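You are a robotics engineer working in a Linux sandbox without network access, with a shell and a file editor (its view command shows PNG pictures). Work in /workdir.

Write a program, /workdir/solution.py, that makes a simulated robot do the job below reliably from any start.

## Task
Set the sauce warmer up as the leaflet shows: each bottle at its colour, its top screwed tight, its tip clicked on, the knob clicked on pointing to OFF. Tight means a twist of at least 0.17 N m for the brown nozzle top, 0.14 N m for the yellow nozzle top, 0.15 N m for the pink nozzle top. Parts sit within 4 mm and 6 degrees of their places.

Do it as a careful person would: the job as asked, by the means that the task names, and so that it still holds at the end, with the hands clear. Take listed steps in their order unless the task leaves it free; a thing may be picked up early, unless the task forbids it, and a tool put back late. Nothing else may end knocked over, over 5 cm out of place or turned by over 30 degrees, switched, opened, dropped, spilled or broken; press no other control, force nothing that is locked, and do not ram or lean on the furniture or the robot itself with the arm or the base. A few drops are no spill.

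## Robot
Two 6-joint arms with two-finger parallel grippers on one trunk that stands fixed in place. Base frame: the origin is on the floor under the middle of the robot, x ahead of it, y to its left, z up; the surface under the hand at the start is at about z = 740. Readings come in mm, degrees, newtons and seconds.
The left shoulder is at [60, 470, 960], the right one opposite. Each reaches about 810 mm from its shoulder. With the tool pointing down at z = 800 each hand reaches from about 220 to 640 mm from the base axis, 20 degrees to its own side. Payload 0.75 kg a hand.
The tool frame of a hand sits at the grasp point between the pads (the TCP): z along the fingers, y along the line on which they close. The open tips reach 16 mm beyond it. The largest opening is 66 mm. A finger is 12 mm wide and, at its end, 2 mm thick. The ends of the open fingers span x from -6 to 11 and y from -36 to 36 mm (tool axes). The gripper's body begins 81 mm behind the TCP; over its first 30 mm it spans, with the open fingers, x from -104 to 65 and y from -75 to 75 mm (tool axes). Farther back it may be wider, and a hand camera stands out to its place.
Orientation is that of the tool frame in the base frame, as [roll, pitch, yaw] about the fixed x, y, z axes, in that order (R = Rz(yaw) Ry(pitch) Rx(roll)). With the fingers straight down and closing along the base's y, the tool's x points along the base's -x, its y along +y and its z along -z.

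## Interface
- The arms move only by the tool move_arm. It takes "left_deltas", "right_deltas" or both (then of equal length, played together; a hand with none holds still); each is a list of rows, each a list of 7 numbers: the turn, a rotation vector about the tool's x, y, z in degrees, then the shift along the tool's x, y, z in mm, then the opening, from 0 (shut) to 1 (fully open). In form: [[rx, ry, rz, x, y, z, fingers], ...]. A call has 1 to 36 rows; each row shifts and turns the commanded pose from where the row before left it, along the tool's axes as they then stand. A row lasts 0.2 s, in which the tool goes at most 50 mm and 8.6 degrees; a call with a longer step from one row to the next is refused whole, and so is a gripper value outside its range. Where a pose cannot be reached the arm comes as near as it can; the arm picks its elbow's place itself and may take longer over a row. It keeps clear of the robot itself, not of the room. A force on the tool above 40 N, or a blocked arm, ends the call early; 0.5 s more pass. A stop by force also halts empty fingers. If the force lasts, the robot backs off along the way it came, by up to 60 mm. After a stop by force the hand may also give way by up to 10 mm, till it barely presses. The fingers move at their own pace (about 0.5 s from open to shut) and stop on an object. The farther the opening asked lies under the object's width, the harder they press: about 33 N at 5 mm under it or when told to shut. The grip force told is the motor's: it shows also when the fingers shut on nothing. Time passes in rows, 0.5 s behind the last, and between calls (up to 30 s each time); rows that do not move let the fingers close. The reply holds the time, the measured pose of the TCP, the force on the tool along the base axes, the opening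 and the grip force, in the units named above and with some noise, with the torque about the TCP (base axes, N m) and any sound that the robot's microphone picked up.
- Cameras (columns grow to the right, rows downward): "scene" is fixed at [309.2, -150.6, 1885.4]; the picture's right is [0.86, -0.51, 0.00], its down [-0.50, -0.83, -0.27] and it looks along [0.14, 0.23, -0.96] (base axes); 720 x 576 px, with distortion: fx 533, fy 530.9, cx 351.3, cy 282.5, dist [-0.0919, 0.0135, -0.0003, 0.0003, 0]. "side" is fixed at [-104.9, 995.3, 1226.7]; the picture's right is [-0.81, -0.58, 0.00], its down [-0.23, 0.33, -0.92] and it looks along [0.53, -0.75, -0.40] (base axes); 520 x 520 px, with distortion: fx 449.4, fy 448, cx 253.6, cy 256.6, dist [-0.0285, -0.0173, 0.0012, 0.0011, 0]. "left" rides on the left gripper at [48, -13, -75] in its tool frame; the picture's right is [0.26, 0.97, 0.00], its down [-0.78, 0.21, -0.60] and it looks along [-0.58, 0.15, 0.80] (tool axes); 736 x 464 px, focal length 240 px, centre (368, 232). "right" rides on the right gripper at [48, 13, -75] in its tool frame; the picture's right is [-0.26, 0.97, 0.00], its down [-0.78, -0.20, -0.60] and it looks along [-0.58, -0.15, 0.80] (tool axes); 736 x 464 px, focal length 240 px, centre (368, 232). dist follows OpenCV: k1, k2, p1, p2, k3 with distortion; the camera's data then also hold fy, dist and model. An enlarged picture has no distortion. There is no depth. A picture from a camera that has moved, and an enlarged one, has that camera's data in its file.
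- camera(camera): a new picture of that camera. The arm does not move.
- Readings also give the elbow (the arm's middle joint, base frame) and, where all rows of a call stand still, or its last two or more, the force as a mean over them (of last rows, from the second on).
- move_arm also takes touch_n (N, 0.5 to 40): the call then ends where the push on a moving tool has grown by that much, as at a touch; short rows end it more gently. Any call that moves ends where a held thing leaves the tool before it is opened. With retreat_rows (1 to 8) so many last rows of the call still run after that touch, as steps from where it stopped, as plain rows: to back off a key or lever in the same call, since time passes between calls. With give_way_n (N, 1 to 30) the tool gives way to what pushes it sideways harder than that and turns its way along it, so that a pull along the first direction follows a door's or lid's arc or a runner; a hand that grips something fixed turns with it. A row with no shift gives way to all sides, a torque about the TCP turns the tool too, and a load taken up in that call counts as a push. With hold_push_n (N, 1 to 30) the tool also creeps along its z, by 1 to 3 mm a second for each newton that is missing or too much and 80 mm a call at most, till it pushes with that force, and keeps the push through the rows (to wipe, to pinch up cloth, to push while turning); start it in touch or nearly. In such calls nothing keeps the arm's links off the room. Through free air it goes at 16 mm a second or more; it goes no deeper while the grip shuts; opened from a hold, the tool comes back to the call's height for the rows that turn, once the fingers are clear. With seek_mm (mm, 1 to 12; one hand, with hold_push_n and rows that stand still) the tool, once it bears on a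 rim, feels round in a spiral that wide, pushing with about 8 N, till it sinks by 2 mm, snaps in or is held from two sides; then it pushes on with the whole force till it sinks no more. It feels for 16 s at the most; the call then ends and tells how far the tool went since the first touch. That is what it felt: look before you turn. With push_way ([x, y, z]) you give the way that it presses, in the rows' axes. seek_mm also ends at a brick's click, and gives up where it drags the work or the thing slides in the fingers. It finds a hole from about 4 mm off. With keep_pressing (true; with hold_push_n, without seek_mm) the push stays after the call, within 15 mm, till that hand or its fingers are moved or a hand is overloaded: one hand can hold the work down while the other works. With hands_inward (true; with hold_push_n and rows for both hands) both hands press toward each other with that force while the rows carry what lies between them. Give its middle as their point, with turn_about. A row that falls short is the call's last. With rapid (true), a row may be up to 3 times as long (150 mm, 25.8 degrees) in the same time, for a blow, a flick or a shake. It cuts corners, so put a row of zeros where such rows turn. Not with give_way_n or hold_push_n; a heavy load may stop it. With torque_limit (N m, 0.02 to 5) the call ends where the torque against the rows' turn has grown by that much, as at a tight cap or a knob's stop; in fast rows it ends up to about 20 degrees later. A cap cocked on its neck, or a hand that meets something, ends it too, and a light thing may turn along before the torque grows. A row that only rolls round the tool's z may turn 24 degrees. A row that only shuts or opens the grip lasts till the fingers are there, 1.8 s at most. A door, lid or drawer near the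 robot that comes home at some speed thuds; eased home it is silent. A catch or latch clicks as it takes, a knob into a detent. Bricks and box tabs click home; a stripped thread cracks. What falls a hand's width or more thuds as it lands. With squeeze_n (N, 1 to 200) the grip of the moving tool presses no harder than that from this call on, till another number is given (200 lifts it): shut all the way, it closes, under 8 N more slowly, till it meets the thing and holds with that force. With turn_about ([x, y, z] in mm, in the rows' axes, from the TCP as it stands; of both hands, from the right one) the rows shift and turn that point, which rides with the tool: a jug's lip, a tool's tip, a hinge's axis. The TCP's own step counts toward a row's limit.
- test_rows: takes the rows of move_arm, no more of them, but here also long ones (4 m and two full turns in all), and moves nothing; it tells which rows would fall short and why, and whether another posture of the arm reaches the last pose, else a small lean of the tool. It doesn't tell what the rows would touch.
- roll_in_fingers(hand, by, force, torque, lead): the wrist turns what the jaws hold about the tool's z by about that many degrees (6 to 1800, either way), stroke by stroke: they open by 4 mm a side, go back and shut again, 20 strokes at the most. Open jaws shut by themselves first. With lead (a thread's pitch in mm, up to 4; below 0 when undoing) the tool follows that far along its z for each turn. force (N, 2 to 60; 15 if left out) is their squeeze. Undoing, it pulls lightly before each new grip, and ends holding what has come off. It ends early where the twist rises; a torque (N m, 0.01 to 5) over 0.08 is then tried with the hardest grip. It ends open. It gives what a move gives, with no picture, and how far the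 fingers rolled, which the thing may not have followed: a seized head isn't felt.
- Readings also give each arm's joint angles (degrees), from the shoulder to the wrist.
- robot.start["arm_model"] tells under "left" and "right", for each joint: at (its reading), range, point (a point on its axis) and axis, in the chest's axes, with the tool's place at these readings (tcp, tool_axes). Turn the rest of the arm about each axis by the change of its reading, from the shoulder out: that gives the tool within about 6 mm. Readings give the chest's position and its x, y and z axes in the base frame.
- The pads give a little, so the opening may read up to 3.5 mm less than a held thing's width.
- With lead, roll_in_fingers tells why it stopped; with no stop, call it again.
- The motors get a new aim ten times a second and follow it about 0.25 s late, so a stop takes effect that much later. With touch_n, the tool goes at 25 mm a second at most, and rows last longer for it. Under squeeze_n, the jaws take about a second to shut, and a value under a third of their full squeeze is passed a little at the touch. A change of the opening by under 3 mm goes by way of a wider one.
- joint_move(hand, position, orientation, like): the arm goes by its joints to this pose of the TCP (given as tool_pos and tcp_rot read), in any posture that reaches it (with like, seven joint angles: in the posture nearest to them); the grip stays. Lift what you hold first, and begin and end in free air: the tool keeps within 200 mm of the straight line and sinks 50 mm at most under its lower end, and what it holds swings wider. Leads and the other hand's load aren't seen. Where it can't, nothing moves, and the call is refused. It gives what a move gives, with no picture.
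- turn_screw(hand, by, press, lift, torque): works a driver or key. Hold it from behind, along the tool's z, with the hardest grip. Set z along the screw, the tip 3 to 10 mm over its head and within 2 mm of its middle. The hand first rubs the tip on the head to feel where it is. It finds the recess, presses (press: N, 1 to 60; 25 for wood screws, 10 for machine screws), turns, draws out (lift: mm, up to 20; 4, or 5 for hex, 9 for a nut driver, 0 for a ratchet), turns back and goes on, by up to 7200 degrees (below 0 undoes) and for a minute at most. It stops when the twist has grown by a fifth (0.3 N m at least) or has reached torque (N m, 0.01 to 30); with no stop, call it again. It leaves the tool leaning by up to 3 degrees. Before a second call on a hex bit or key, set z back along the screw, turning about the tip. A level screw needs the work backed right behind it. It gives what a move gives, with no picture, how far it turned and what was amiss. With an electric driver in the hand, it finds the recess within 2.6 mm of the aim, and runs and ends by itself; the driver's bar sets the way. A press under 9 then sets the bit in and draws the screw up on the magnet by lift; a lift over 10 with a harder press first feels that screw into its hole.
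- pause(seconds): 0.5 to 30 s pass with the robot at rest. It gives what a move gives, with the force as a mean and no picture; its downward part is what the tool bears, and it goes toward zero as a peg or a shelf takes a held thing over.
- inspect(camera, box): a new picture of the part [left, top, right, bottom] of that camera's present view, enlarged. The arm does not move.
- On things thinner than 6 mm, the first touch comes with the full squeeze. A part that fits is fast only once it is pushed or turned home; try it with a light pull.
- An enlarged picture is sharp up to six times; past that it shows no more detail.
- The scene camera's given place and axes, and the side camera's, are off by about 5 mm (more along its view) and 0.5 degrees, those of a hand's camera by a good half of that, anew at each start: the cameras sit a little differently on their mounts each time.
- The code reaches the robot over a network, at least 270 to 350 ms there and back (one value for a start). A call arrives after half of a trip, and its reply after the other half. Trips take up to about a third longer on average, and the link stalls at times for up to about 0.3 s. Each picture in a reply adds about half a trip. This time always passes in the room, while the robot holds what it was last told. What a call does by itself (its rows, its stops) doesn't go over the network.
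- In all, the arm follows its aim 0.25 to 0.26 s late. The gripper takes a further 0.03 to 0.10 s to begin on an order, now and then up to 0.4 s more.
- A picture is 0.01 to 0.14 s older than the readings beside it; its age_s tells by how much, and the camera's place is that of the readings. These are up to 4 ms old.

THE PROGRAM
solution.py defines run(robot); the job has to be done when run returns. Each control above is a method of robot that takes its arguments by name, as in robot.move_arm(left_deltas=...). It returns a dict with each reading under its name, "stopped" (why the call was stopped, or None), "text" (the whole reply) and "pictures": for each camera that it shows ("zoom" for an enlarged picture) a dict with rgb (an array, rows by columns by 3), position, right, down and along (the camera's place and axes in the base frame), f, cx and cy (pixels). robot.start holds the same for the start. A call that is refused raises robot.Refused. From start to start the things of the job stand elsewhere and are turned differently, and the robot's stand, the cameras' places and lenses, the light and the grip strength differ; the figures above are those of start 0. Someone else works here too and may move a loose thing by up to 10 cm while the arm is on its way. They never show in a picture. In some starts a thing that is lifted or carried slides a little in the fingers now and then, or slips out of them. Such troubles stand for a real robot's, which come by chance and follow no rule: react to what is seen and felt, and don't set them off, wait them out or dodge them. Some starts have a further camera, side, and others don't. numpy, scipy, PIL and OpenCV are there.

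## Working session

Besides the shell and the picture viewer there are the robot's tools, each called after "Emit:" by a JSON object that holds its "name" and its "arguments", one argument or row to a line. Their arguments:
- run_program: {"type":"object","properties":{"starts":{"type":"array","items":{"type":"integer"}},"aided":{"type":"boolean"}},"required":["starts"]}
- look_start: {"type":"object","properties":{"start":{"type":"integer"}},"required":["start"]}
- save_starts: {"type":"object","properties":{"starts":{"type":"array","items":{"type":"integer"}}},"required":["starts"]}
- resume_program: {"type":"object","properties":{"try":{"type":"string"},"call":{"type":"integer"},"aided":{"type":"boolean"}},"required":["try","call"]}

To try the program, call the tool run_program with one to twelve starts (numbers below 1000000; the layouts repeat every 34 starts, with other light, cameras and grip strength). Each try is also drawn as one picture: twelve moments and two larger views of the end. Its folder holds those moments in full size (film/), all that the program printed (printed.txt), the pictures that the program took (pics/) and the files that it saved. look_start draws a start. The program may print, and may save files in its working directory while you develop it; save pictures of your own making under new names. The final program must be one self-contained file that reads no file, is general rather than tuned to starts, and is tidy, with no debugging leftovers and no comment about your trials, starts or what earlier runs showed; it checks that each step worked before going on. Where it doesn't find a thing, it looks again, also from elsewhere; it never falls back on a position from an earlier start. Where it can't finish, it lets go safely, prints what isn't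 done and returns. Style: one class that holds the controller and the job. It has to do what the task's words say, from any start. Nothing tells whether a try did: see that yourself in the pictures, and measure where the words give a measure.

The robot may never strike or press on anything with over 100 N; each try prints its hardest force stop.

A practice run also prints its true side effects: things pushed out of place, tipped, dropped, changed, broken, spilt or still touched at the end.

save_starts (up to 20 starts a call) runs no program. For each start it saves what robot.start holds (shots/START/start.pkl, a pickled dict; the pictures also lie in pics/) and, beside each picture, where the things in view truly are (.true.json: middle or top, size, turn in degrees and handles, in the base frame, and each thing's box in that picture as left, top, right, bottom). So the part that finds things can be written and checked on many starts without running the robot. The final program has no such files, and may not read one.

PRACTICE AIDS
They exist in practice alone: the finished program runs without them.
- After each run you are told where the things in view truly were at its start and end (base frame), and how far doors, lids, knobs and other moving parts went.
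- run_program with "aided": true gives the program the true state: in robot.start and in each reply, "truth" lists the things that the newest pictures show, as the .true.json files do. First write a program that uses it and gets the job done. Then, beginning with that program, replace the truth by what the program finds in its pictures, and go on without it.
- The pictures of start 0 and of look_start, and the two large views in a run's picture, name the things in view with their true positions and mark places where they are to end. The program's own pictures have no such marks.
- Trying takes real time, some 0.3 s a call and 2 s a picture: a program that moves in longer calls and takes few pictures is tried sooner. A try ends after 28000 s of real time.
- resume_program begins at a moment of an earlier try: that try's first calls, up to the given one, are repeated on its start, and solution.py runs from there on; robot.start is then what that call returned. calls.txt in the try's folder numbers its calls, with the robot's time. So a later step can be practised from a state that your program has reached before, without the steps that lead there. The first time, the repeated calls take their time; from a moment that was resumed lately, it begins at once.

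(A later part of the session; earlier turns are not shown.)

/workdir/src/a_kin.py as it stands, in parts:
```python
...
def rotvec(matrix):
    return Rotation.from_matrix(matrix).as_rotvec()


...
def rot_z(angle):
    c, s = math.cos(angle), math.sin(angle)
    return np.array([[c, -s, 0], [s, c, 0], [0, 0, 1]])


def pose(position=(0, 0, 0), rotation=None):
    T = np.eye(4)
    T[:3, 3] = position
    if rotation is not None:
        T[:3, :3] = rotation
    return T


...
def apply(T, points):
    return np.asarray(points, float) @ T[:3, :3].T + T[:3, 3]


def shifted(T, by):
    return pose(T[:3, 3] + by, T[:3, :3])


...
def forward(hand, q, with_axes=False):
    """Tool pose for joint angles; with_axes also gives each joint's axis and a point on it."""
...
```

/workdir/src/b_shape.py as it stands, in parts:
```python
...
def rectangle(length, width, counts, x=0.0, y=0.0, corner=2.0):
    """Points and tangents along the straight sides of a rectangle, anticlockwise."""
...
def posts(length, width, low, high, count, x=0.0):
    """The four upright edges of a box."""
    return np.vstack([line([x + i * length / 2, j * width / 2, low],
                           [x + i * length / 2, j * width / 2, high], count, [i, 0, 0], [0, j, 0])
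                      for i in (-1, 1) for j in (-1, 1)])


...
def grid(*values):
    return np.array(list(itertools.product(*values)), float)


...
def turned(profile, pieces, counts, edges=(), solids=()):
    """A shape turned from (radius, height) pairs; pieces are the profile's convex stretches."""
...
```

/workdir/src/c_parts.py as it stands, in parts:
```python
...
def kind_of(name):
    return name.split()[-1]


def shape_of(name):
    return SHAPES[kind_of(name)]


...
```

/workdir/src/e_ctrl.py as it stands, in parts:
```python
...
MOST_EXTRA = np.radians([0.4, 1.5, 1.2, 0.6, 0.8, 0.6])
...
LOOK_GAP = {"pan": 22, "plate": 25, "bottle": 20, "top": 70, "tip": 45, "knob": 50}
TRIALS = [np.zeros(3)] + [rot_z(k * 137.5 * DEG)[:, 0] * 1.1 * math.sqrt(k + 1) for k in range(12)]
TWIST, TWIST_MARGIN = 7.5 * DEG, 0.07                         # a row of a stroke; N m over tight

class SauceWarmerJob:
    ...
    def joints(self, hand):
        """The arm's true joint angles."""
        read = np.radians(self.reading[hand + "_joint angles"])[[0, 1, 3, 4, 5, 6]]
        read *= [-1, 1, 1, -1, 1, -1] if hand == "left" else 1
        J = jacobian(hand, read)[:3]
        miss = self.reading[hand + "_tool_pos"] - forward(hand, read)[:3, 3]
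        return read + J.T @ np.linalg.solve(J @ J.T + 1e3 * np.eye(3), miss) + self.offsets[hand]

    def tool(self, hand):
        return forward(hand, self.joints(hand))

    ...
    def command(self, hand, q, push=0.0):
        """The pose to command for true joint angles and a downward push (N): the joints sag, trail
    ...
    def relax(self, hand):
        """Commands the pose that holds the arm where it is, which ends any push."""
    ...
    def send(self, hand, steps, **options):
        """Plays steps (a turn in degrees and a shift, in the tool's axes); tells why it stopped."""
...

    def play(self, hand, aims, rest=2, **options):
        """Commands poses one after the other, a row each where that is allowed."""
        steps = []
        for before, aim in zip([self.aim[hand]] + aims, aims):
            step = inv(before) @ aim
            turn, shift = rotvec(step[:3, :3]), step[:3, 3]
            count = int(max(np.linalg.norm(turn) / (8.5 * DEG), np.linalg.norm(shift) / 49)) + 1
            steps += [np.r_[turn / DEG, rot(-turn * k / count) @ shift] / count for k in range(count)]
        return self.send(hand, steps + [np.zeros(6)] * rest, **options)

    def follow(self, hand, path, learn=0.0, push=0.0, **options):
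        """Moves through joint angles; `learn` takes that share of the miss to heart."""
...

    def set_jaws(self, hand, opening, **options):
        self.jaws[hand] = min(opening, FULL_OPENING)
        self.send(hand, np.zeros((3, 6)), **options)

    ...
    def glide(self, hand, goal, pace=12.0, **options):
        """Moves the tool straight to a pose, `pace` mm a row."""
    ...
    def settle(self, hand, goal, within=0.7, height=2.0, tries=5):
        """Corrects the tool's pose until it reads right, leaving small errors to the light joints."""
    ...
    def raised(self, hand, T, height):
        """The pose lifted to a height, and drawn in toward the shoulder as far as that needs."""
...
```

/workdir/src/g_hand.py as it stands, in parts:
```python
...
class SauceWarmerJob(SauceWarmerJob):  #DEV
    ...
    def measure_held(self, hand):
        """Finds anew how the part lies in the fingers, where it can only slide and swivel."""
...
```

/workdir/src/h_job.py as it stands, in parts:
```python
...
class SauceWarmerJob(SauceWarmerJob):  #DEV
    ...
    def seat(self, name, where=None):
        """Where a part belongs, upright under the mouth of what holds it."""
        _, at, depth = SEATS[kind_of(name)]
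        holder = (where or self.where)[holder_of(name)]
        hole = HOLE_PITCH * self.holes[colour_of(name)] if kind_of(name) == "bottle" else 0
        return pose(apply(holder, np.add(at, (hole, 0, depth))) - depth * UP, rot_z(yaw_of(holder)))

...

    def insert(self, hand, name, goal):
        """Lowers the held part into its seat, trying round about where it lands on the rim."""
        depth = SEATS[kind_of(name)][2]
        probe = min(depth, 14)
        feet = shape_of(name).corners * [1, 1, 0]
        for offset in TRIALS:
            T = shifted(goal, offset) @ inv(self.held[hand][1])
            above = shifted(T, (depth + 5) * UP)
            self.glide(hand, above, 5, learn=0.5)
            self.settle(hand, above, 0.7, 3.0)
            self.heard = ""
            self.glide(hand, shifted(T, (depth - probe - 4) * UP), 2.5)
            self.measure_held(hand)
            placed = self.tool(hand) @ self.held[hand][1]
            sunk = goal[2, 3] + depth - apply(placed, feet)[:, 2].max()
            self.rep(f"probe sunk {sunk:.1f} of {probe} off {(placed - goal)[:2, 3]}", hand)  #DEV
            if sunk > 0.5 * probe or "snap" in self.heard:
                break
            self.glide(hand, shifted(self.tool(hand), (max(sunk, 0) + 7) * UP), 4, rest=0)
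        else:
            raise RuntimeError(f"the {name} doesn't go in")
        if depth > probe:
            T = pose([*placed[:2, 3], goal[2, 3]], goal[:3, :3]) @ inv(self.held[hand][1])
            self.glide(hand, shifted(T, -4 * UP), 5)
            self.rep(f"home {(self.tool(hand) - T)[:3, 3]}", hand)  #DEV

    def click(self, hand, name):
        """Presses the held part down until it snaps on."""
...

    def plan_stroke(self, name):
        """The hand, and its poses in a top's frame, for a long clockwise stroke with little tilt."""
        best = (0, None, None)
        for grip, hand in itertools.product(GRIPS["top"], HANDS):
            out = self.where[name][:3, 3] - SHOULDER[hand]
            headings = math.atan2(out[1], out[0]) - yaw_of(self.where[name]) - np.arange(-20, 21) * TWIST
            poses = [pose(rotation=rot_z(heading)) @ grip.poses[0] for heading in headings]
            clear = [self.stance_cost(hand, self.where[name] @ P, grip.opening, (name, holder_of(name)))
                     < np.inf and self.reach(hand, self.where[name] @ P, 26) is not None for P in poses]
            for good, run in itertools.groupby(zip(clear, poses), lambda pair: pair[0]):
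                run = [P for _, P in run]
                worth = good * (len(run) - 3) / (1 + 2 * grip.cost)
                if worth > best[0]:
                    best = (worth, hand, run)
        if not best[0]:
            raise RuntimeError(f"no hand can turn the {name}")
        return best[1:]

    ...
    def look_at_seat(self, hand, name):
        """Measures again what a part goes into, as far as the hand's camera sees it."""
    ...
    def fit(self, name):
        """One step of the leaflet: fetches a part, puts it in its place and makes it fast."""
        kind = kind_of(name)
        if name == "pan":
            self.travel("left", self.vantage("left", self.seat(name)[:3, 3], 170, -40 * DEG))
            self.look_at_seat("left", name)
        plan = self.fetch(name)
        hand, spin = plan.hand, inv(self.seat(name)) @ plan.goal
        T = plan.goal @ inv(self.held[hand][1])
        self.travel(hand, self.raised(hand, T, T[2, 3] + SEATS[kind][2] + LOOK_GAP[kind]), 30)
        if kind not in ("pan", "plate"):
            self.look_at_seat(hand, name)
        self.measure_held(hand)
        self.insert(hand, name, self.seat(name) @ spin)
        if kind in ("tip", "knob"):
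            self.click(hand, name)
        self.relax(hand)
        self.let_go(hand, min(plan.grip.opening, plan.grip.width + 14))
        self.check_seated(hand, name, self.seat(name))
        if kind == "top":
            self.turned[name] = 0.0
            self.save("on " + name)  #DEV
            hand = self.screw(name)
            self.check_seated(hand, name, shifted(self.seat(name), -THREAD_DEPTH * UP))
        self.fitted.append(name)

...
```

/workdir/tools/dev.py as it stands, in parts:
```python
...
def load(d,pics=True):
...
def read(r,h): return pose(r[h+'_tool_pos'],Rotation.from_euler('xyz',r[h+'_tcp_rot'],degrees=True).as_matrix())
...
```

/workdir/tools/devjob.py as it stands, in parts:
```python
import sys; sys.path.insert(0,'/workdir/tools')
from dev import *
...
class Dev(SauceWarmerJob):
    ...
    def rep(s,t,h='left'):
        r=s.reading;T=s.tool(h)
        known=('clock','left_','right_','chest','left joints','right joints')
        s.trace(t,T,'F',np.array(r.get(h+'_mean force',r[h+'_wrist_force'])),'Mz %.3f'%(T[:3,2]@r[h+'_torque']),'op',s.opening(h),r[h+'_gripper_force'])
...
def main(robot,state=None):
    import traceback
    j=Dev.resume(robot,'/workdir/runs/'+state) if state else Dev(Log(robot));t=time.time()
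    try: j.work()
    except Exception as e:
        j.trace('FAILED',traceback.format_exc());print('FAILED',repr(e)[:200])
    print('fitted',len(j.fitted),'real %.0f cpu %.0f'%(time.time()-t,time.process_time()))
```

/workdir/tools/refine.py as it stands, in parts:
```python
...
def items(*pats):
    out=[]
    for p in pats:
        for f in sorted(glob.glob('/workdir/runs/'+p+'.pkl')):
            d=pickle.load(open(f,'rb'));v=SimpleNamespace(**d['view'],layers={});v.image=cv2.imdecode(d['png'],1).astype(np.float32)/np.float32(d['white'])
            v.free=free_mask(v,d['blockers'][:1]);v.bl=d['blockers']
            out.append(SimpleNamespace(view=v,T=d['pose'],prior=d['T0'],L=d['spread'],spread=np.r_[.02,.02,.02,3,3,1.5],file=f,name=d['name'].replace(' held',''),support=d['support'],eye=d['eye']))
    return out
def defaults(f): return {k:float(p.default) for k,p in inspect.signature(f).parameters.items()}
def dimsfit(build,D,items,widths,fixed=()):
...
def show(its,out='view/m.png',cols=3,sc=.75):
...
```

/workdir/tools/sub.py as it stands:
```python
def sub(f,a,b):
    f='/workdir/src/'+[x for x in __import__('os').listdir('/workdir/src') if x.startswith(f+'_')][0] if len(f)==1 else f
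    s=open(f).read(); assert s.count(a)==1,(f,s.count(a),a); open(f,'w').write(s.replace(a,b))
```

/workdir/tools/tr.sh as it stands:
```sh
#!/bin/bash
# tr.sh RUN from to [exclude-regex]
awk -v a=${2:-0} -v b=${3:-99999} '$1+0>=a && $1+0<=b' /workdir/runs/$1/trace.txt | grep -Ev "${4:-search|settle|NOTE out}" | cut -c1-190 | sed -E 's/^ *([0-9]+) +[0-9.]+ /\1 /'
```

```bash
cd /workdir && tools/tr.sh 022_start0 215 999 "settle|held|NOTE out" | sed -E 's/ Mz.*//; s/\] \[[01]\.[0-9]+ 0.00 0.00\]$/]/; s/<[-0-9. ]+y[-0-9.]+ (t[0-9.]+)>/\1/' | cut -c1-170
```

```text
224 measure brown bottle 0.86 0.42 t0.1 [-0.08 -1.03 -0.81]
229 OFFSET (1.5, 0) above [1.4 0.2 1.6] lag [-0.07 -0.68 0.10 0.02 -0.72 -0.36] t0.8 F [-6.5 3.3 0.6]
230 DOWN [2.5 -0.6 -1.3] lag [-0.09 -0.32 0.07 0.11 -0.41 -0.36] t0.7 F [-4.2 2.6 2.2]
231   r=3 [3.6 -2.2 -1.6] lag [-0.01 -0.41 0.16 -0.07 -0.77 -0.06] t0.3 F [-1.5 1.8 8.2]
232   r=5 [4.4 -3.2 -1.1] lag [-0.04 -0.41 0.25 -0.03 -1.05 0.04] t0.1 F [-6.1 4.0 6.3]
233   r=7 [7.2 -4.5 -0.7] lag [-0.11 -0.45 0.39 -0.06 -0.93 -0.06] t0.7 F [1.5 1.4 9.0]
234   r=9 [8.6 -7.0 -0.4] lag [-0.04 -0.43 0.44 0.04 -0.87 -0.06] t1.4 F [-2.5 1.3 4.4]
235   r=11 [8.8 -9.3 0.2] lag [-0.02 -0.45 0.60 0.35 -1.27 0.14] t1.8 F [-3.9 1.4 4.0]
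239 measure brown bottle 0.89 0.50 t0.0 [-2.8 0.6 -0.4] [0.86 0.02 0.03]
242 OFFSET (0, 1.5) above [0.7 2.1 4.1] lag [0.1 -2.2 -0.2 -0.1 0.5 0.1] t1.1 F [14.9 -6.9 -0.8]
243 DOWN [-0.9 2.7 -0.8] lag [0.02 -0.19 -0.27 0.01 0.14 0.14] t0.4 F [1.1 -1.1 4.4]
244   r=3 [-0.15 0.88 -0.56] lag [0.01 -0.21 -0.21 0.12 -0.26 -0.06] t0.9 F [-1.8 0.9 3.3]
245   r=5 [0.80 -1.36 -0.97] lag [0.08 -0.36 -0.05 0.21 -0.47 -0.06] t1.3 F [0.0 0.4 6.7]
246   r=7 [2.3 -2.3 -2.6] lag [0.05 -0.48 -0.17 0.14 -0.30 -0.06] t1.6 F [-2.5 2.1 2.7]
247   r=9 [2.8 -4.1 -3.5] lag [0.07 -0.61 -0.12 0.30 -0.51 0.04] t2.0 F [-4.9 2.1 2.6]
251 measure brown bottle 0.93 0.13 t0.0 [-0.99 0.73 0.24]
255 OFFSET (-1.5, 0) above [-1.1 -0.3 4.4] lag [-0.1 -2.3 -0.0 0.2 -0.3 -0.4] t0.6 F [11.1 -4.3 -0.6]
256 DOWN [-0.8 -0.3 -1.8] lag [-0.07 -0.36 -0.08 -0.00 -0.21 -0.32] t0.1 F [-3.1 1.9 2.5]
257   r=3 [-0.4 -2.9 -4.5] lag [-0.02 -0.71 -0.05 0.20 -0.51 -0.02] t0.5 F [-3.4 1.5 2.6]
261 measure brown bottle 0.93 0.15 t0.0 [-0.06 0.12 -0.15]
264 OFFSET (0, -1.5) above [0.8 -2.0 5.4] lag [0.21 -0.35 0.21 -0.27 -0.27 -0.52] t1.0 F [2.8 -1.7 5.4]
265 DOWN [0.6 -1.7 -1.1] lag [0.18 0.05 0.03 -0.28 -0.17 -0.02] t0.5 F [-0.2 0.3 7.5]
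266   r=3 [2.1 -2.2 -1.0] lag [-0.05 0.06 0.03 -0.07 -0.46 -0.02] t1.0 F [6.8 -0.9 13.7]
267   r=5 [3.7 -3.2 -1.3] lag [-0.12 0.10 -0.06 -0.06 -0.35 -0.02] t1.6 F [5.0 -0.7 13.4]
268   r=7 [4.9 -4.0 -1.4] lag [-0.31 0.09 -0.08 0.24 -0.43 -0.12] t2.1 F [5.7 -1.9 13.6]
269   r=9 [4.0 -4.5 -7.3] lag [-0.21 -0.50 -0.26 0.03 -0.69 -0.32] t1.7 F [-2.8 2.1 2.9]
273 measure brown bottle 0.31 0.16 t0.0 [-1.24 -0.41 0.16]
276 OFFSET (2, 2) above [1.4 1.7 1.6] lag [0.2 -2.2 -0.1 0.4 -0.2 -0.0] t1.4 F [12.0 -7.1 0.3]
277 DOWN [1.3 1.7 -2.1] lag [0.26 -0.02 -0.30 0.36 0.02 -0.04] t1.2 F [1.5 -2.1 4.8]
278   r=3 [1.6 2.3 -6.6] lag [0.14 -0.57 -0.31 0.16 -0.50 -0.14] t1.0 F [-2.6 0.2 2.3]
282 measure brown bottle 0.24 0.13 t0.1 [0.73 -0.09 -0.00]
284 OFFSET (-2, 2) above [-1.3 2.1 5.8] lag [-0.2 -2.1 0.0 0.4 -0.2 -0.5] t0.8 F [16.1 -6.6 2.0]
285 DOWN [-2.0 1.8 -2.8] lag [-0.06 -0.02 -0.35 0.35 0.15 -0.28] t0.1 F [-0.6 -0.9 3.2]
286   r=3 [-2.5 1.2 -6.4] lag [0.04 -0.46 -0.36 0.07 -0.48 -0.08] t0.3 F [-6.4 1.7 0.7]
290 measure brown bottle 0.31 0.14 t0.1 [-2.5 1.4 0.2]
293 OFFSET (-2, -2) above [-1.8 -1.9 5.1] lag [-0.13 -0.35 -0.02 -0.33 -0.00 0.21] t1.0 F [1.9 0.2 4.2]
294 DOWN [-2.3 -2.6 -3.3] lag [-0.12 -0.17 -0.17 -0.12 0.14 -0.19] t1.5 F [3.4 -1.0 4.7]
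295   r=3 [-2.5 -2.5 -5.7] lag [-0.27 -0.34 -0.39 -0.07 -0.28 -0.09] t1.5 F [-4.2 3.7 1.5]
299 measure brown bottle 0.33 0.14 t0.0 [-2.5 -0.8 0.0]
301 OFFSET (2, -2) above [1.8 -2.2 3.8] lag [0.05 -0.47 -0.47 0.04 -0.31 -0.22] t1.9 F [-8.0 3.6 0.5]
302 DOWN [2.7 -2.5 -4.2] lag [0.04 -0.43 -0.48 0.04 -0.03 -0.22] t2.4 F [-7.2 3.2 0.6]
303   r=3 [3.1 -3.9 -4.8] lag [0.03 -0.57 -0.38 0.07 -0.60 -0.12] t2.2 F [-7.4 2.4 0.4]
307 measure brown bottle 0.29 0.15 t0.1 [0.00 -0.47 0.30]
309 OFFSET (0, 0) above [-0.6 -0.6 2.3] lag [0.3 -2.4 0.0 -0.2 -0.3 0.5] t1.9 F [16.7 -7.9 0.9]
310 DOWN [-0.7 -0.6 -3.8] lag [0.26 -0.25 -0.17 -0.12 -0.10 0.45] t2.3 F [0.1 -0.4 3.3]
311   r=3 [-0.3 -0.6 -7.2] lag [0.06 -0.62 -0.25 0.01 -0.50 -0.05] t2.3 F [0.1 1.3 2.4]
315 measure brown bottle 0.33 0.14 t0.0 [-1.9 1.3 0.2]
```

```bash
cd /workdir
python3 - <<'E'
import sys; sys.path.insert(0,'/workdir/tools')
from sub import sub
s=open('src/e_ctrl.py').read()
a=s.index('    def play(');b=s.index('    def set_jaws')
s=s[:a]+'''    def follow(self, hand, path, rest=2, learn=0.0, push=0.0, **options):
        """Moves through joint angles, a row each; `learn` takes that share of the miss to heart."""
        if self.aim[hand] is None:
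            self.relax(hand)
        before, aim, steps = self.joints(hand), self.aim[hand], []
        for q in path:
            turning = np.clip(np.abs(q - before) / (0.04 * DEG) - 0.5, 0, 1)
            self.ways[hand] += (np.sign(q - before) - self.ways[hand]) * turning
            step = inv(aim) @ self.command(hand, q, push)
            turn, shift = rotvec(step[:3, :3]), step[:3, 3]
            count = int(max(np.linalg.norm(turn) / (8.5 * DEG), np.linalg.norm(shift) / 49)) + 1
            steps += [np.r_[turn / DEG, rot(-turn * k / count) @ shift] / count for k in range(count)]
            before, aim = q, aim @ step
        stopped = self.send(hand, steps + [np.zeros(6)] * rest, **options)
        if self.aim[hand] is not None:
            shares = np.clip(1 + np.outer((-1, 1), self.ways[hand]), 0, 1)
            self.extra[hand] = np.clip(self.extra[hand] + learn * shares * (before - self.joints(hand)),
                                       -MOST_EXTRA, MOST_EXTRA)
        return stopped

'''+s[b:]
open('src/e_ctrl.py','w').write(s)
sub('e','''TRIALS = [np.zeros(3)] + [rot_z(k * 137.5 * DEG)[:, 0] * 1.1 * math.sqrt(k + 1) for k in range(12)]
''','''TRIALS = [rot_z(k * 137.5 * DEG)[:, 0] * 1.1 * math.sqrt(k) for k in range(6)]
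SPIRAL = np.array([rot_z(k * 45 * DEG)[:, 0] * (1 + k / 8) for k in range(64)]).reshape(4, 16, 3)
''')
s=open('src/h_job.py').read()
a=s.index('    def insert(');b=s.index('    def plan_stroke')
s=s[:a]+'''    def lower(self, hand, q, shifts, **options):
        """Shifts the held part from where joint angles q put it: down by the shoulder alone and
        sideways by the light joints, so that the others' friction doesn't lead it astray."""
        T, axes, points = forward(hand, q, True)
        J = np.cross(axes, (T @ self.held[hand][1])[:3, 3] - points).T
        turns = np.c_[np.linalg.pinv(J * [1, 1, 0, 1, 1, 0])[:, :2], np.eye(6)[1] / J[2, 1]]
        stopped = self.follow(hand, q + np.array(shifts) @ turns.T, **options)
        if stopped:
            raise RuntimeError(f"the {hand} arm was {stopped}")

    def enter(self, hand, mouth):
        """Sets the held part into a mouth at this height, circling on the rim until it sinks."""
        feet = shape_of(self.held[hand][0]).corners * [1, 1, 0]

        def height():
            return apply(self.tool(hand) @ self.held[hand][1], feet)[:, 2].max()

        q, start = self.joints(hand), height()
        self.ways[hand][:] = 0
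        self.lower(hand, q, np.outer(np.arange(1, 6) / 5, (mouth - 7 - start) * UP))
        for circles in (*SPIRAL, None):
            self.measure_held(hand)
            self.rep(f"sunk {mouth - height():.1f} off {((self.tool(hand) @ self.held[hand][1]) - self.seat(self.held[hand][0]))[:2, 3]}", hand)  #DEV
            if mouth - height() > 3.8 or "snap" in self.heard:
                return True
            if circles is not None:
                self.lower(hand, q, circles + (height() - 6 - start) * UP, rest=0)
        return False

    def insert(self, hand, name, spin):
        """Lowers the held part into its seat, turned by `spin`, and presses it home."""
        kind = kind_of(name)
        depth = SEATS[kind][2]
        for offset in TRIALS:
            if kind not in ("pan", "plate"):
                self.look_at_seat(hand, name)
            self.measure_held(hand)
            goal = self.seat(name) @ spin
            above = shifted(goal, offset + (depth + 4) * UP) @ inv(self.held[hand][1])
            self.glide(hand, above, 5, learn=0.5)
            self.settle(hand, above, 0.7, 2.5)
            self.heard = ""
            if self.enter(hand, goal[2, 3] + depth) and self.press_home(hand, name, goal):
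                return
            self.relax(hand)
            self.glide(hand, shifted(self.tool(hand), 12 * UP), 4, rest=0)
            self.glide(hand, self.raised(hand, above, above[2, 3] + LOOK_GAP[kind]))
        raise RuntimeError(f"the {name} doesn't go in")

    def press_home(self, hand, name, goal):
        """Takes a part that has entered its seat all the way down; tells whether it got there."""
        placed = self.tool(hand) @ self.held[hand][1]
        q, left = self.joints(hand), placed[2, 3] - goal[2, 3]
        if kind_of(name) in ("tip", "knob"):
            for push in (3, 8, 13, 18):
                self.lower(hand, q, [-left * UP], push=push)
                self.rep(f"click {push} {((self.tool(hand) @ self.held[hand][1]) - goal)[:3, 3]}", hand)  #DEV
                if "snap" in self.heard:
                    return True
            return False
        if left > 10:
            T = pose([*placed[:2, 3], goal[2, 3] - 4], goal[:3, :3])
            self.glide(hand, T @ inv(self.held[hand][1]), 5)
        else:
            self.lower(hand, q, [-left * UP], push=4)
        self.rep(f"home {((self.tool(hand) @ self.held[hand][1]) - goal)[:3, 3]}", hand)  #DEV
        return (self.tool(hand) @ self.held[hand][1])[2, 3] < goal[2, 3] + 8

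'''+s[b:]
open('src/h_job.py','w').write(s)
sub('h','''        if kind not in ("pan", "plate"):
            self.look_at_seat(hand, name)
        self.measure_held(hand)
        self.insert(hand, name, self.seat(name) @ spin)
        if kind in ("tip", "knob"):
            self.click(hand, name)
''','''        self.insert(hand, name, spin)
''')
E
cat > solution.py <<'E'
import sys; sys.path.insert(0,'/workdir/tools')
from devjob import *
def run(robot): main(robot,'018_start21/state_pink_bottle.pkl')
E
```

```text
(no output)
```

Emit:
{"name": "resume_program", "arguments": {
  "try": "018_start21",
  "call": 193
}}

```text
start 21: the program ran to its end; ended at 1403 s after 436 calls; force stops 4, the hardest at 42 N; side effects: none; picture: runs/023_start21/film.png
truly, at the start (base frame, mm): warmer housing middle [496.0, 221.0, 788.0], turned -94.0 degrees; water pan middle [573.0, 574.0, 782.0], turned 78.0 degrees; bottle plate middle [380.0, 565.0, 757.0], turned -111.0 degrees; brown squeeze bottle middle [626.0, -211.0, 814.0], turned -60.0 degrees; yellow squeeze bottle middle [528.0, -36.0, 814.0], turned -143.0 degrees; pink squeeze bottle middle [607.0, -119.0, 814.0], turned 75.0 degrees; brown nozzle top middle [381.0, 19.0, 761.0], turned 67.0 degrees; brown tip cap middle [256.0, 196.0, 749.0], turned -37.0 degrees; yellow nozzle top middle [396.0, -97.0, 761.0], turned 61.0 degrees; yellow tip cap middle [295.0, -84.0, 749.0], turned 130.0 degrees; pink nozzle top middle [354.0, -296.0, 761.0], turned 178.0 degrees; pink tip cap middle [505.0, -186.0, 749.0], turned -27.0 degrees; thermostat knob middle [296.0, 96.0, 753.0], turned -9.0 degrees; leaflet middle [693.0, 194.0, 873.0], turned -90.0 degrees
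truly, at the end (base frame, mm): warmer housing middle [496.0, 221.0, 788.0], turned -94.0 degrees; water pan middle [504.0, 252.0, 802.0], turned -94.0 degrees; bottle plate middle [505.0, 253.0, 851.0], turned -94.0 degrees; brown squeeze bottle middle [509.0, 323.0, 838.0], turned -42.0 degrees; yellow squeeze bottle middle [505.0, 252.0, 838.0], turned -101.0 degrees; pink squeeze bottle middle [501.0, 183.0, 838.0], turned 103.0 degrees; brown nozzle top middle [509.0, 323.0, 921.0], turned 177.0 degrees; brown tip cap middle [509.0, 323.0, 942.0], turned 124.0 degrees; yellow nozzle top middle [505.0, 252.0, 921.0], turned 75.0 degrees; yellow tip cap middle [505.0, 252.0, 942.0], turned 172.0 degrees; pink nozzle top middle [501.0, 183.0, 921.0], turned -136.0 degrees; pink tip cap middle [501.0, 183.0, 942.0], turned 74.0 degrees; thermostat knob middle [494.0, 102.0, 840.0], turned -93.0 degrees; leaflet middle [693.0, 194.0, 873.0], turned -90.0 degrees
resumed /workdir/runs/018_start21/state_pink_bottle.pkl 414.6 414.1
fitted 12 real 759 cpu 20
```

```bash
cd /workdir; tools/tr.sh 023_start21 0 9999 "settle|held|NOTE out|pressed|plan|shut|set down" | sed -E 's/\] \[[01]\.[0-9]+ [01.0-9 ]+\]$/]/' | cut -c1-150 | head -120
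```

```text
195 measure brown top 0.80 1.00 <378.3 20.9 740.0 y-0.0 t0.1> [-0.21 -0.37 -0.04]
207 measure brown bottle 0.89 0.47 <506.4 327.5 764.7 y-93.0 t0.2> [-0.22 -0.13 -1.23]
213 sunk 5.1 off [-0.8  0.3] <510.0 326.9 931.1 y177.1 t1.4> F [-5.4 1.2 1.3] Mz -0.011 op 39.00 27.10
214 home [-1.2  0.5 -2.4] <509.7 327.1 928.6 y177.1 t1.7> F [-0.8 0.3 7.6] Mz -0.018 op 39.00 27.30
220 measure brown top 0.82 1.00 <504.5 326.9 905.6 y-93.0 t1.0> [-2.0 -0.2 -2.0]
220 seated brown top [-1.8 -0.4 -2.0] -1.68 -0.00
220 SAVED on brown top
220 stroke left 41 <-1.4 -1.4 21.7 y45.1 t0.0>
228 turned <502.8 325.6 923.2 y12.1 t0.3> F [15.8 -5.8 6.9] Mz -0.089 op 38.90 26.70
228 total 300.00 0
237 turned <501.6 324.9 921.8 y11.8 t0.1> F [9.2 -4.3 5.0] Mz -0.050 op 39.00 27.40
237 total 600.00 0
247 turned <501.1 326.8 919.8 y12.5 t0.1> F [6.6 -3.0 18.8] Mz -0.080 op 38.60 26.80
247 total 900.00 0
257 turned <500.7 327.7 918.5 y12.9 t0.6> F [13.2 -4.2 20.2] Mz -0.218 op 38.90 26.80
257 total 1200.00 0
265    NOTE stopped in row 3 (left hand): the torque grew by the amount asked; the commanded pose is now the measured one
265 turned <502.6 328.5 920.1 y-62.5 t0.4> F [-4.1 1.3 2.2] Mz 0.041 op 38.70 26.80
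265 total 1215.00 1
271    NOTE stopped in row 4 (left hand): the force on the tool passed its limit at 40 N (the readings are from after the stop); the commanded pose is
273    NOTE stopped in row 27 (left hand): the force on the tool passed its limit at 40 N (the readings are from after the stop); the commanded pose i
273 turned <504.4 327.5 921.2 y126.3 t0.6> F [2.4 -0.5 4.2] Mz 0.130 op 38.70 27.30
273 total 1402.50 1
279    NOTE stopped in row 3 (left hand): the force on the tool passed its limit at 42 N (the readings are from after the stop); the commanded pose is
281    NOTE stopped in row 3 (left hand): the torque grew by the amount asked; the commanded pose is now the measured one
281 turned <503.2 328.6 920.8 y-53.9 t0.2> F [8.1 -3.6 5.9] Mz 0.060 op 38.70 27.10
281 total 1410.00 2
286 measure brown top 0.56 1.00 <505.7 326.2 897.0 y-93.0 t0.5> [-0.8 -0.9 -4.6]
286 seated brown top [-0.6 -0.8 -4.6] -4.38 0.00
286 SAVED brown top
314 search yellow top 0.26 <394.5 -95.2 740.0 y0.0 t0.0>
316 measure yellow top 0.71 1.00 <394.3 -94.7 739.9 y0.0 t0.4> [-0.22 0.55 -0.11]
326 measure yellow bottle 0.83 0.81 <500.3 256.9 763.8 y-93.1 t0.1> [-0.81 -0.31 -0.76]
335 sunk 6.7 off [ 0.2 -0.8] <494.0 258.4 928.2 y161.8 t20.9> F [-1.5 1.0 4.2] Mz -0.018 op 38.70 27.30
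336 home [-1.3 -0.5 -1.4] <492.7 258.7 928.2 y161.8 t20.5> F [1.9 -1.3 -1.4] Mz 0.053 op 38.70 26.60
342 measure yellow top 0.65 1.00 <500.1 257.4 905.4 y-93.1 t0.3> [0.10 0.23 -1.29]
342 seated yellow top [0.06 0.13 -1.29] -1.19 0.00
342 SAVED on yellow top
342 stroke left 41 <-1.6 -1.2 21.7 y37.3 t0.0>
348 turned <497.4 255.5 925.5 y4.4 t0.4> F [15.1 -8.8 9.0] Mz -0.049 op 38.70 27.70
348 total 300.00 0
357 turned <497.4 256.6 920.4 y4.3 t0.5> F [14.8 -7.9 6.5] Mz -0.051 op 39.00 27.20
357 total 600.00 0
365    NOTE stopped in row 26 (left hand): the torque grew by the amount asked; the commanded pose is now the measured one
365 turned <500.0 254.9 917.9 y121.4 t0.6> F [8.4 -3.8 7.5] Mz 0.031 op 38.40 26.80
365 total 780.00 1
373 turned <496.4 257.6 919.4 y5.0 t0.4> F [13.7 -7.2 17.9] Mz -0.091 op 38.70 27.10
373 total 1080.00 1
381    NOTE stopped in row 3 (left hand): the force on the tool passed its limit at 40 N (the readings are from after the stop); the commanded pose is
383    NOTE stopped in row 7 (left hand): the torque grew by the amount asked; the commanded pose is now the measured one
383 turned <499.5 258.9 920.4 y-83.7 t0.1> F [3.3 -2.4 4.2] Mz 0.090 op 38.70 26.90
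383 total 1110.00 2
388 measure yellow top 0.82 1.00 <499.1 258.2 899.4 y-93.1 t0.3> [-0.93 1.10 -1.24]
388 seated yellow top [-0.88 1.00 -1.24] -1.15 -0.00
388 SAVED yellow top
416 search pink top 0.26 <354.5 -295.2 740.0 y0.0 t0.0>
418 measure pink top 0.61 1.00 <356.1 -292.9 739.8 y-0.0 t0.2> [1.6 2.4 -0.2]
438 measure pink top 0.79 1.00 <291.1 -0.3 740.4 y15.0 t0.0> [-0.6 -2.1 0.4]
445 measure pink bottle 0.90 0.50 <495.9 186.0 765.1 y-93.1 t0.0> [-1.27 -0.04 -0.75]
450 sunk 0.7 off [-0.7  0.3] <497.1 184.4 932.7 y132.0 t1.2> F [-10.4 7.3 3.1] Mz 0.030 op 38.90 27.10
452 sunk 1.1 off [ 0.6 -2.1] <498.2 182.1 932.5 y131.9 t0.6> F [-3.9 2.3 7.2] Mz 0.011 op 38.90 27.30
454 sunk 1.4 off [ 2.8 -3. ] <500.1 181.5 931.6 y131.8 t0.3> F [-11.3 7.8 5.5] Mz -0.059 op 38.90 27.10
456 sunk 3.7 off [ 4.7 -5.1] <501.7 179.7 928.8 y131.8 t0.1> F [1.8 -1.3 5.0] Mz -0.020 op 38.90 26.90
458 sunk 8.2 off [ 1.8 -5. ] <499.3 179.2 925.2 y131.5 t0.6> F [-13.7 7.6 3.5] Mz 0.000 op 38.90 27.50
459 home [ 2.4 -4.9 -2.2] <499.8 179.3 925.6 y131.6 t0.4> F [8.6 -5.8 1.7] Mz -0.008 op 38.90 26.70
465 measure pink top 0.68 1.00 <498.8 183.5 905.5 y-93.1 t0.0> [2.8 -2.5 -2.6]
465 seated pink top [2.8 -2.5 -2.6] -2.54 0.00
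465 SAVED on pink top
465 stroke left 41 <-1.7 -1.0 21.7 y29.9 t0.0>
472 turned <495.6 184.3 923.5 y-3.0 t0.5> F [6.7 -5.4 5.1] Mz -0.080 op 38.70 26.70
472 total 300.00 0
483 turned <495.9 182.7 923.4 y-3.3 t0.2> F [11.9 -8.7 7.8] Mz -0.029 op 39.00 26.60
483 total 600.00 0
494 turned <495.8 183.8 920.0 y-2.7 t0.3> F [8.8 -6.5 19.9] Mz -0.170 op 38.70 26.50
494 total 900.00 0
502    NOTE stopped in row 21 (left hand): the torque grew by the amount asked; the commanded pose is now the measured one
502 turned <499.3 184.7 919.8 y146.2 t1.0> F [1.5 -0.9 3.2] Mz 0.109 op 38.70 27.10
502 total 1050.00 1
509    NOTE stopped in row 3 (left hand): the torque grew by the amount asked; the commanded pose is now the measured one
509 turned <496.8 184.9 920.6 y-66.0 t0.2> F [4.2 -2.8 3.9] Mz 0.099 op 38.70 27.40
509 total 1057.50 2
514 measure pink top 0.79 1.00 <497.8 185.4 899.7 y-93.1 t0.2> [1.8 -0.6 -2.4]
514 seated pink top [1.9 -0.7 -2.4] -2.28 -0.00
514 SAVED pink top
517 measure brown tip 0.82 1.00 <251.5 196.9 739.9 y-0.0 t0.2> [-1.5 -0.5 -0.1]
526 measure brown top 0.57 0.88 <505.5 326.2 896.3 y-93.0 t0.0> [-0.58 -0.14 -0.76]
535 sunk 4.6 off [-0.6  0.4] <506.2 326.2 955.2 y176.9 t0.6> F [-5.7 2.1 1.1] Mz -0.010 op 12.50 26.90
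536    NOTE heard: snap
536 click 3 [-0.8 -0.1  2.4] <506.1 325.7 952.6 y176.9 t0.9> F [-12.5 4.7 5.5] Mz -0.018 op 12.50 27.20
542 measure brown tip 0.77 1.00 <505.1 326.5 931.0 y-93.0 t0.9> [-0.4 0.3 2.4]
542 seated brown tip [-0.2 0.2 2.4] 2.51 -0.00
542 SAVED brown tip
544 measure yellow tip 0.87 1.00 <293.0 -83.2 740.8 y0.0 t0.1> [-0.04 -0.55 0.76]
554 measure yellow top 0.76 1.00 <500.5 255.4 899.0 y-93.1 t0.2> [1.3 -2.6 -0.4]
559 sunk 6.6 off [0.1 0. ] <498.3 256.9 955.4 y146.7 t9.3> F [-1.9 0.3 3.3] Mz -0.057 op 12.20 26.70
560 click 3 [-0.   0.3  0.9] <498.2 257.2 953.4 y146.8 t9.0> F [-1.4 0.9 9.2] Mz -0.002 op 12.20 27.20
561    NOTE heard: snap
561 click 8 [ 0.2  0.1 -0.4] <498.5 256.9 952.1 y146.7 t9.0> F [1.3 -0.6 17.1] Mz -0.045 op 12.20 27.30
567 measure yellow tip 0.79 1.00 <500.7 255.4 931.9 y-93.1 t0.1> [0.15 -0.04 0.56]
567 seated yellow tip [0.15 -0.05 0.56] 0.56 -0.00
567 SAVED yellow tip
570 measure pink tip 0.72 1.00 <506.2 -181.3 740.9 y-0.0 t0.3> [1.23 1.38 0.94]
587 measure pink tip 0.75 1.00 <338.0 -22.4 740.7 y60.0 t0.2> [-0.3 -3.5 0.7]
597 measure pink top 0.72 1.00 <497.6 186.0 899.5 y-93.1 t0.0> [-0.32 0.74 -0.21]
601 sunk 8.3 off [-0.5 -0.7] <497.9 184.4 956.1 y132.1 t0.7> F [-14.5 10.2 -3.1] Mz 0.030 op 12.50 27.00
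602 click 3 [-0.1 -1.   0.7] <498.3 184.1 955.5 y132.1 t0.7> F [-11.4 8.5 4.2] Mz 0.030 op 12.50 26.80
603    NOTE heard: snap
603 click 8 [ 0.2 -1.2 -0.8] <498.6 183.9 954.0 y132.1 t0.8> F [4.5 -2.3 19.4] Mz 0.052 op 12.50 26.90
609 measure pink tip 0.61 1.00 <497.5 185.9 932.4 y-93.1 t0.5> [-0.09 -0.13 0.61]
609 seated pink tip [0.01 -0.16 0.61] 0.67 -0.00
609 SAVED pink tip
611 measure knob 0.61 1.00 <293.2 96.7 741.9 y-8.8 t0.4> [0.2 -0.0 1.9]
618 measure housing 0.90 0.16 <491.2 223.9 740.6 y-93.0 t0.1> [-0.24 0.02 0.14]
622 sunk 4.7 off [-1.1 -0.1] <482.8 104.4 861.3 y-3.9 t24.8> F [-6.2 8.7 1.9] Mz -0.024 op 9.00 27.00
623    NOTE heard: snap
623 click 3 [-0.7 -0.4  0.3] <483.3 104.2 858.2 y-3.7 t24.7> F [3.3 -2.7 8.1] Mz -0.004 op 9.00 26.50
629 measure knob 0.70 1.00 <491.0 104.6 829.2 y-93.2 t1.9> [-0.1 0.1 1.7]
629 seated knob [0.1 0.2 1.7] 2.30 -0.20
629 SAVED knob
```

```bash
cd /workdir && tools/tr.sh 018_start21 0 38 "settle" | cut -c1-160; python3 - <<'E'
import sys; sys.path.insert(0,'/workdir/tools')
from refine import *
def knob(r=16.9,z1=7.5,r2=15.6,z2=12,bw=9.6,bl=28,H=25.5,mw=3,ml=11,my=7.5):
    return turned([(r, 0), (r, z1), (r2, z2)], [(0, 2)], [32, 32, 24],[rim(rectangle(bw, bl, (4, 12)), H), posts(bw, bl, z2, H, 3),rim(rectangle(mw, ml, (2, 8), 0, my, 0), 26, below=90)],[grid((-bw/2, bw/2), (-bl/2, bl/2), (z2, H))])
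K=items('023*/fits/*knob*');dimsfit(knob,defaults(knob),K,[2.5,2,2,1.5,1.5,1.2,1,1,1,1],fixed=('r',))
def tip(r=6.75,z1=14,r2=5.1,H=18.8): return turned([(r, 0), (r, z1), (r2, H)], [(0, 2)], [24, 16, 24])
I=items('023*/fits/*tip*');dimsfit(tip,defaults(tip),I,[2.5,2,2,1.5,1.5,1.2,1,1,1,1])
show(K[:3]+I[:1]+I[2:3]+I[5:6],'view/a.png',3,.75)
L=load('runs/018_start21');P=[r['pictures'][k['camera']]['rgb'] for n,k,r in L[:39] if n=='camera']
im=np.hstack([cv2.resize(P[k][...,::-1],(552,348),interpolation=cv2.INTER_AREA) for k in (3,8,11)])
cv2.imwrite('view/m.png',np.vstack([cv2.imread('view/a.png'),im]))
E
```

```text
5 search housing 0.60 <497.0 216.0 740.0 y-94.4 t0.0>
21 fingers right 0.84 [-1.7 -3.5 -4.8]
21 first right [0.49 0.99 0.25 0.66 0.22 0.21 0.55 0.48]
38 fingers left 0.89 [1.6 2.5 -1.6]
38 first left [0.95 0.72 0.83 1.00 0.88 0.83 0.84 1.00]
38 calibrate 6 23.70 [0.9 0.0 0.1 -1.6 1.5 3.1] [-2.0 -0.9 -0.2 3.5 0.2 -0.2] [1.5 2.5 -1.6] [-1.8 -3.4 -4.8] [1.1 2.8 -7.1]
38 search leaflet 0.39 <689.0 196.0 740.0 y-89.0 t0.0>
38 search plate 0.34 <371.7 563.3 740.0 y69.0 t0.0>
38 search pan 0.36 <565.0 576.7 740.0 y78.2 t0.0>
38 search pink bottle 0.29 <604.9 -116.0 740.0 y0.0 t0.0>
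38 search yellow bottle 0.35 <525.9 -34.6 740.0 y0.0 t0.0>
38 search brown bottle 0.44 <624.6 -207.3 740.0 y0.0 t0.0>
38 calibrate 41 96.30 [1.3 -0.2 0.4 -1.7 1.2 3.2] [-0.1 -0.6 -0.3 1.3 0.1 2.1] [1.4 2.5 -1.5] [-1.7 -3.4 -4.8] [1.8 2.4 -5.3]
38 search pink top 0.25 <353.9 -292.8 740.0 y0.0 t0.0>
38 search yellow top 0.23 <393.7 -91.9 740.0 y0.0 t0.0>
38 search brown top 0.43 <380.4 21.8 740.0 y0.0 t0.0>
38 search knob 0.51 <294.2 98.3 740.0 y-12.0 t0.0>
38 calibrate 56 93.10 [1.0 -0.2 0.5 -1.6 1.2 3.2] [0.2 -0.3 -0.3 0.8 0.2 2.8] [1.4 2.4 -1.5] [-1.6 -3.4 -4.8] [2.0 2.6 -5.9]
38 search pink tip 0.37 <505.0 -182.7 740.0 y0.0 t0.0>
38 search yellow tip 0.35 <293.0 -82.7 740.0 y0.0 t0.0>
38 search brown tip 0.31 <253.0 197.3 740.0 y0.0 t0.0>
38 labels [3.2 0.0 0.0 0.1 4.8 0.0 0.0 0.0 5.3] {'brown': -1, 'yellow': 0, 'pink': 1}
38 SAVED survey
  File "/workdir/tools/devjob.py", line 56, in main
    try: j.work()
         ~~~~~~^^
  File "/workdir/src/h_job.py", line 191, in work
    self.fit(name)
    ~~~~~~~~^^^^^^
  File "/workdir/src/h_job.py", line 177, in fit
    self.check_seated(hand, name, self.seat(name))
    ~~~~~~~~~~~~~~~~~^^^^^^^^^^^^^^^^^^^^^^^^^^^^^
  File "/workdir/src/h_job.py", line 139, in check_seated
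    raise RuntimeError(f"the {name} isn't seen in its place")
RuntimeError: the brown top isn't seen in its place

{'r': 16.9, 'z1': 8.76, 'r2': 15.47, 'z2': 11.53, 'bw': 9.89, 'bl': 28.69, 'H': 23.7, 'mw': 2.75, 'ml': 10.72, 'my': 7.57} sup 0.85 min 0.83
{'r': 6.92, 'z1': 13.93, 'r2': 5.11, 'H': 18.79} sup 0.80 min 0.60
```

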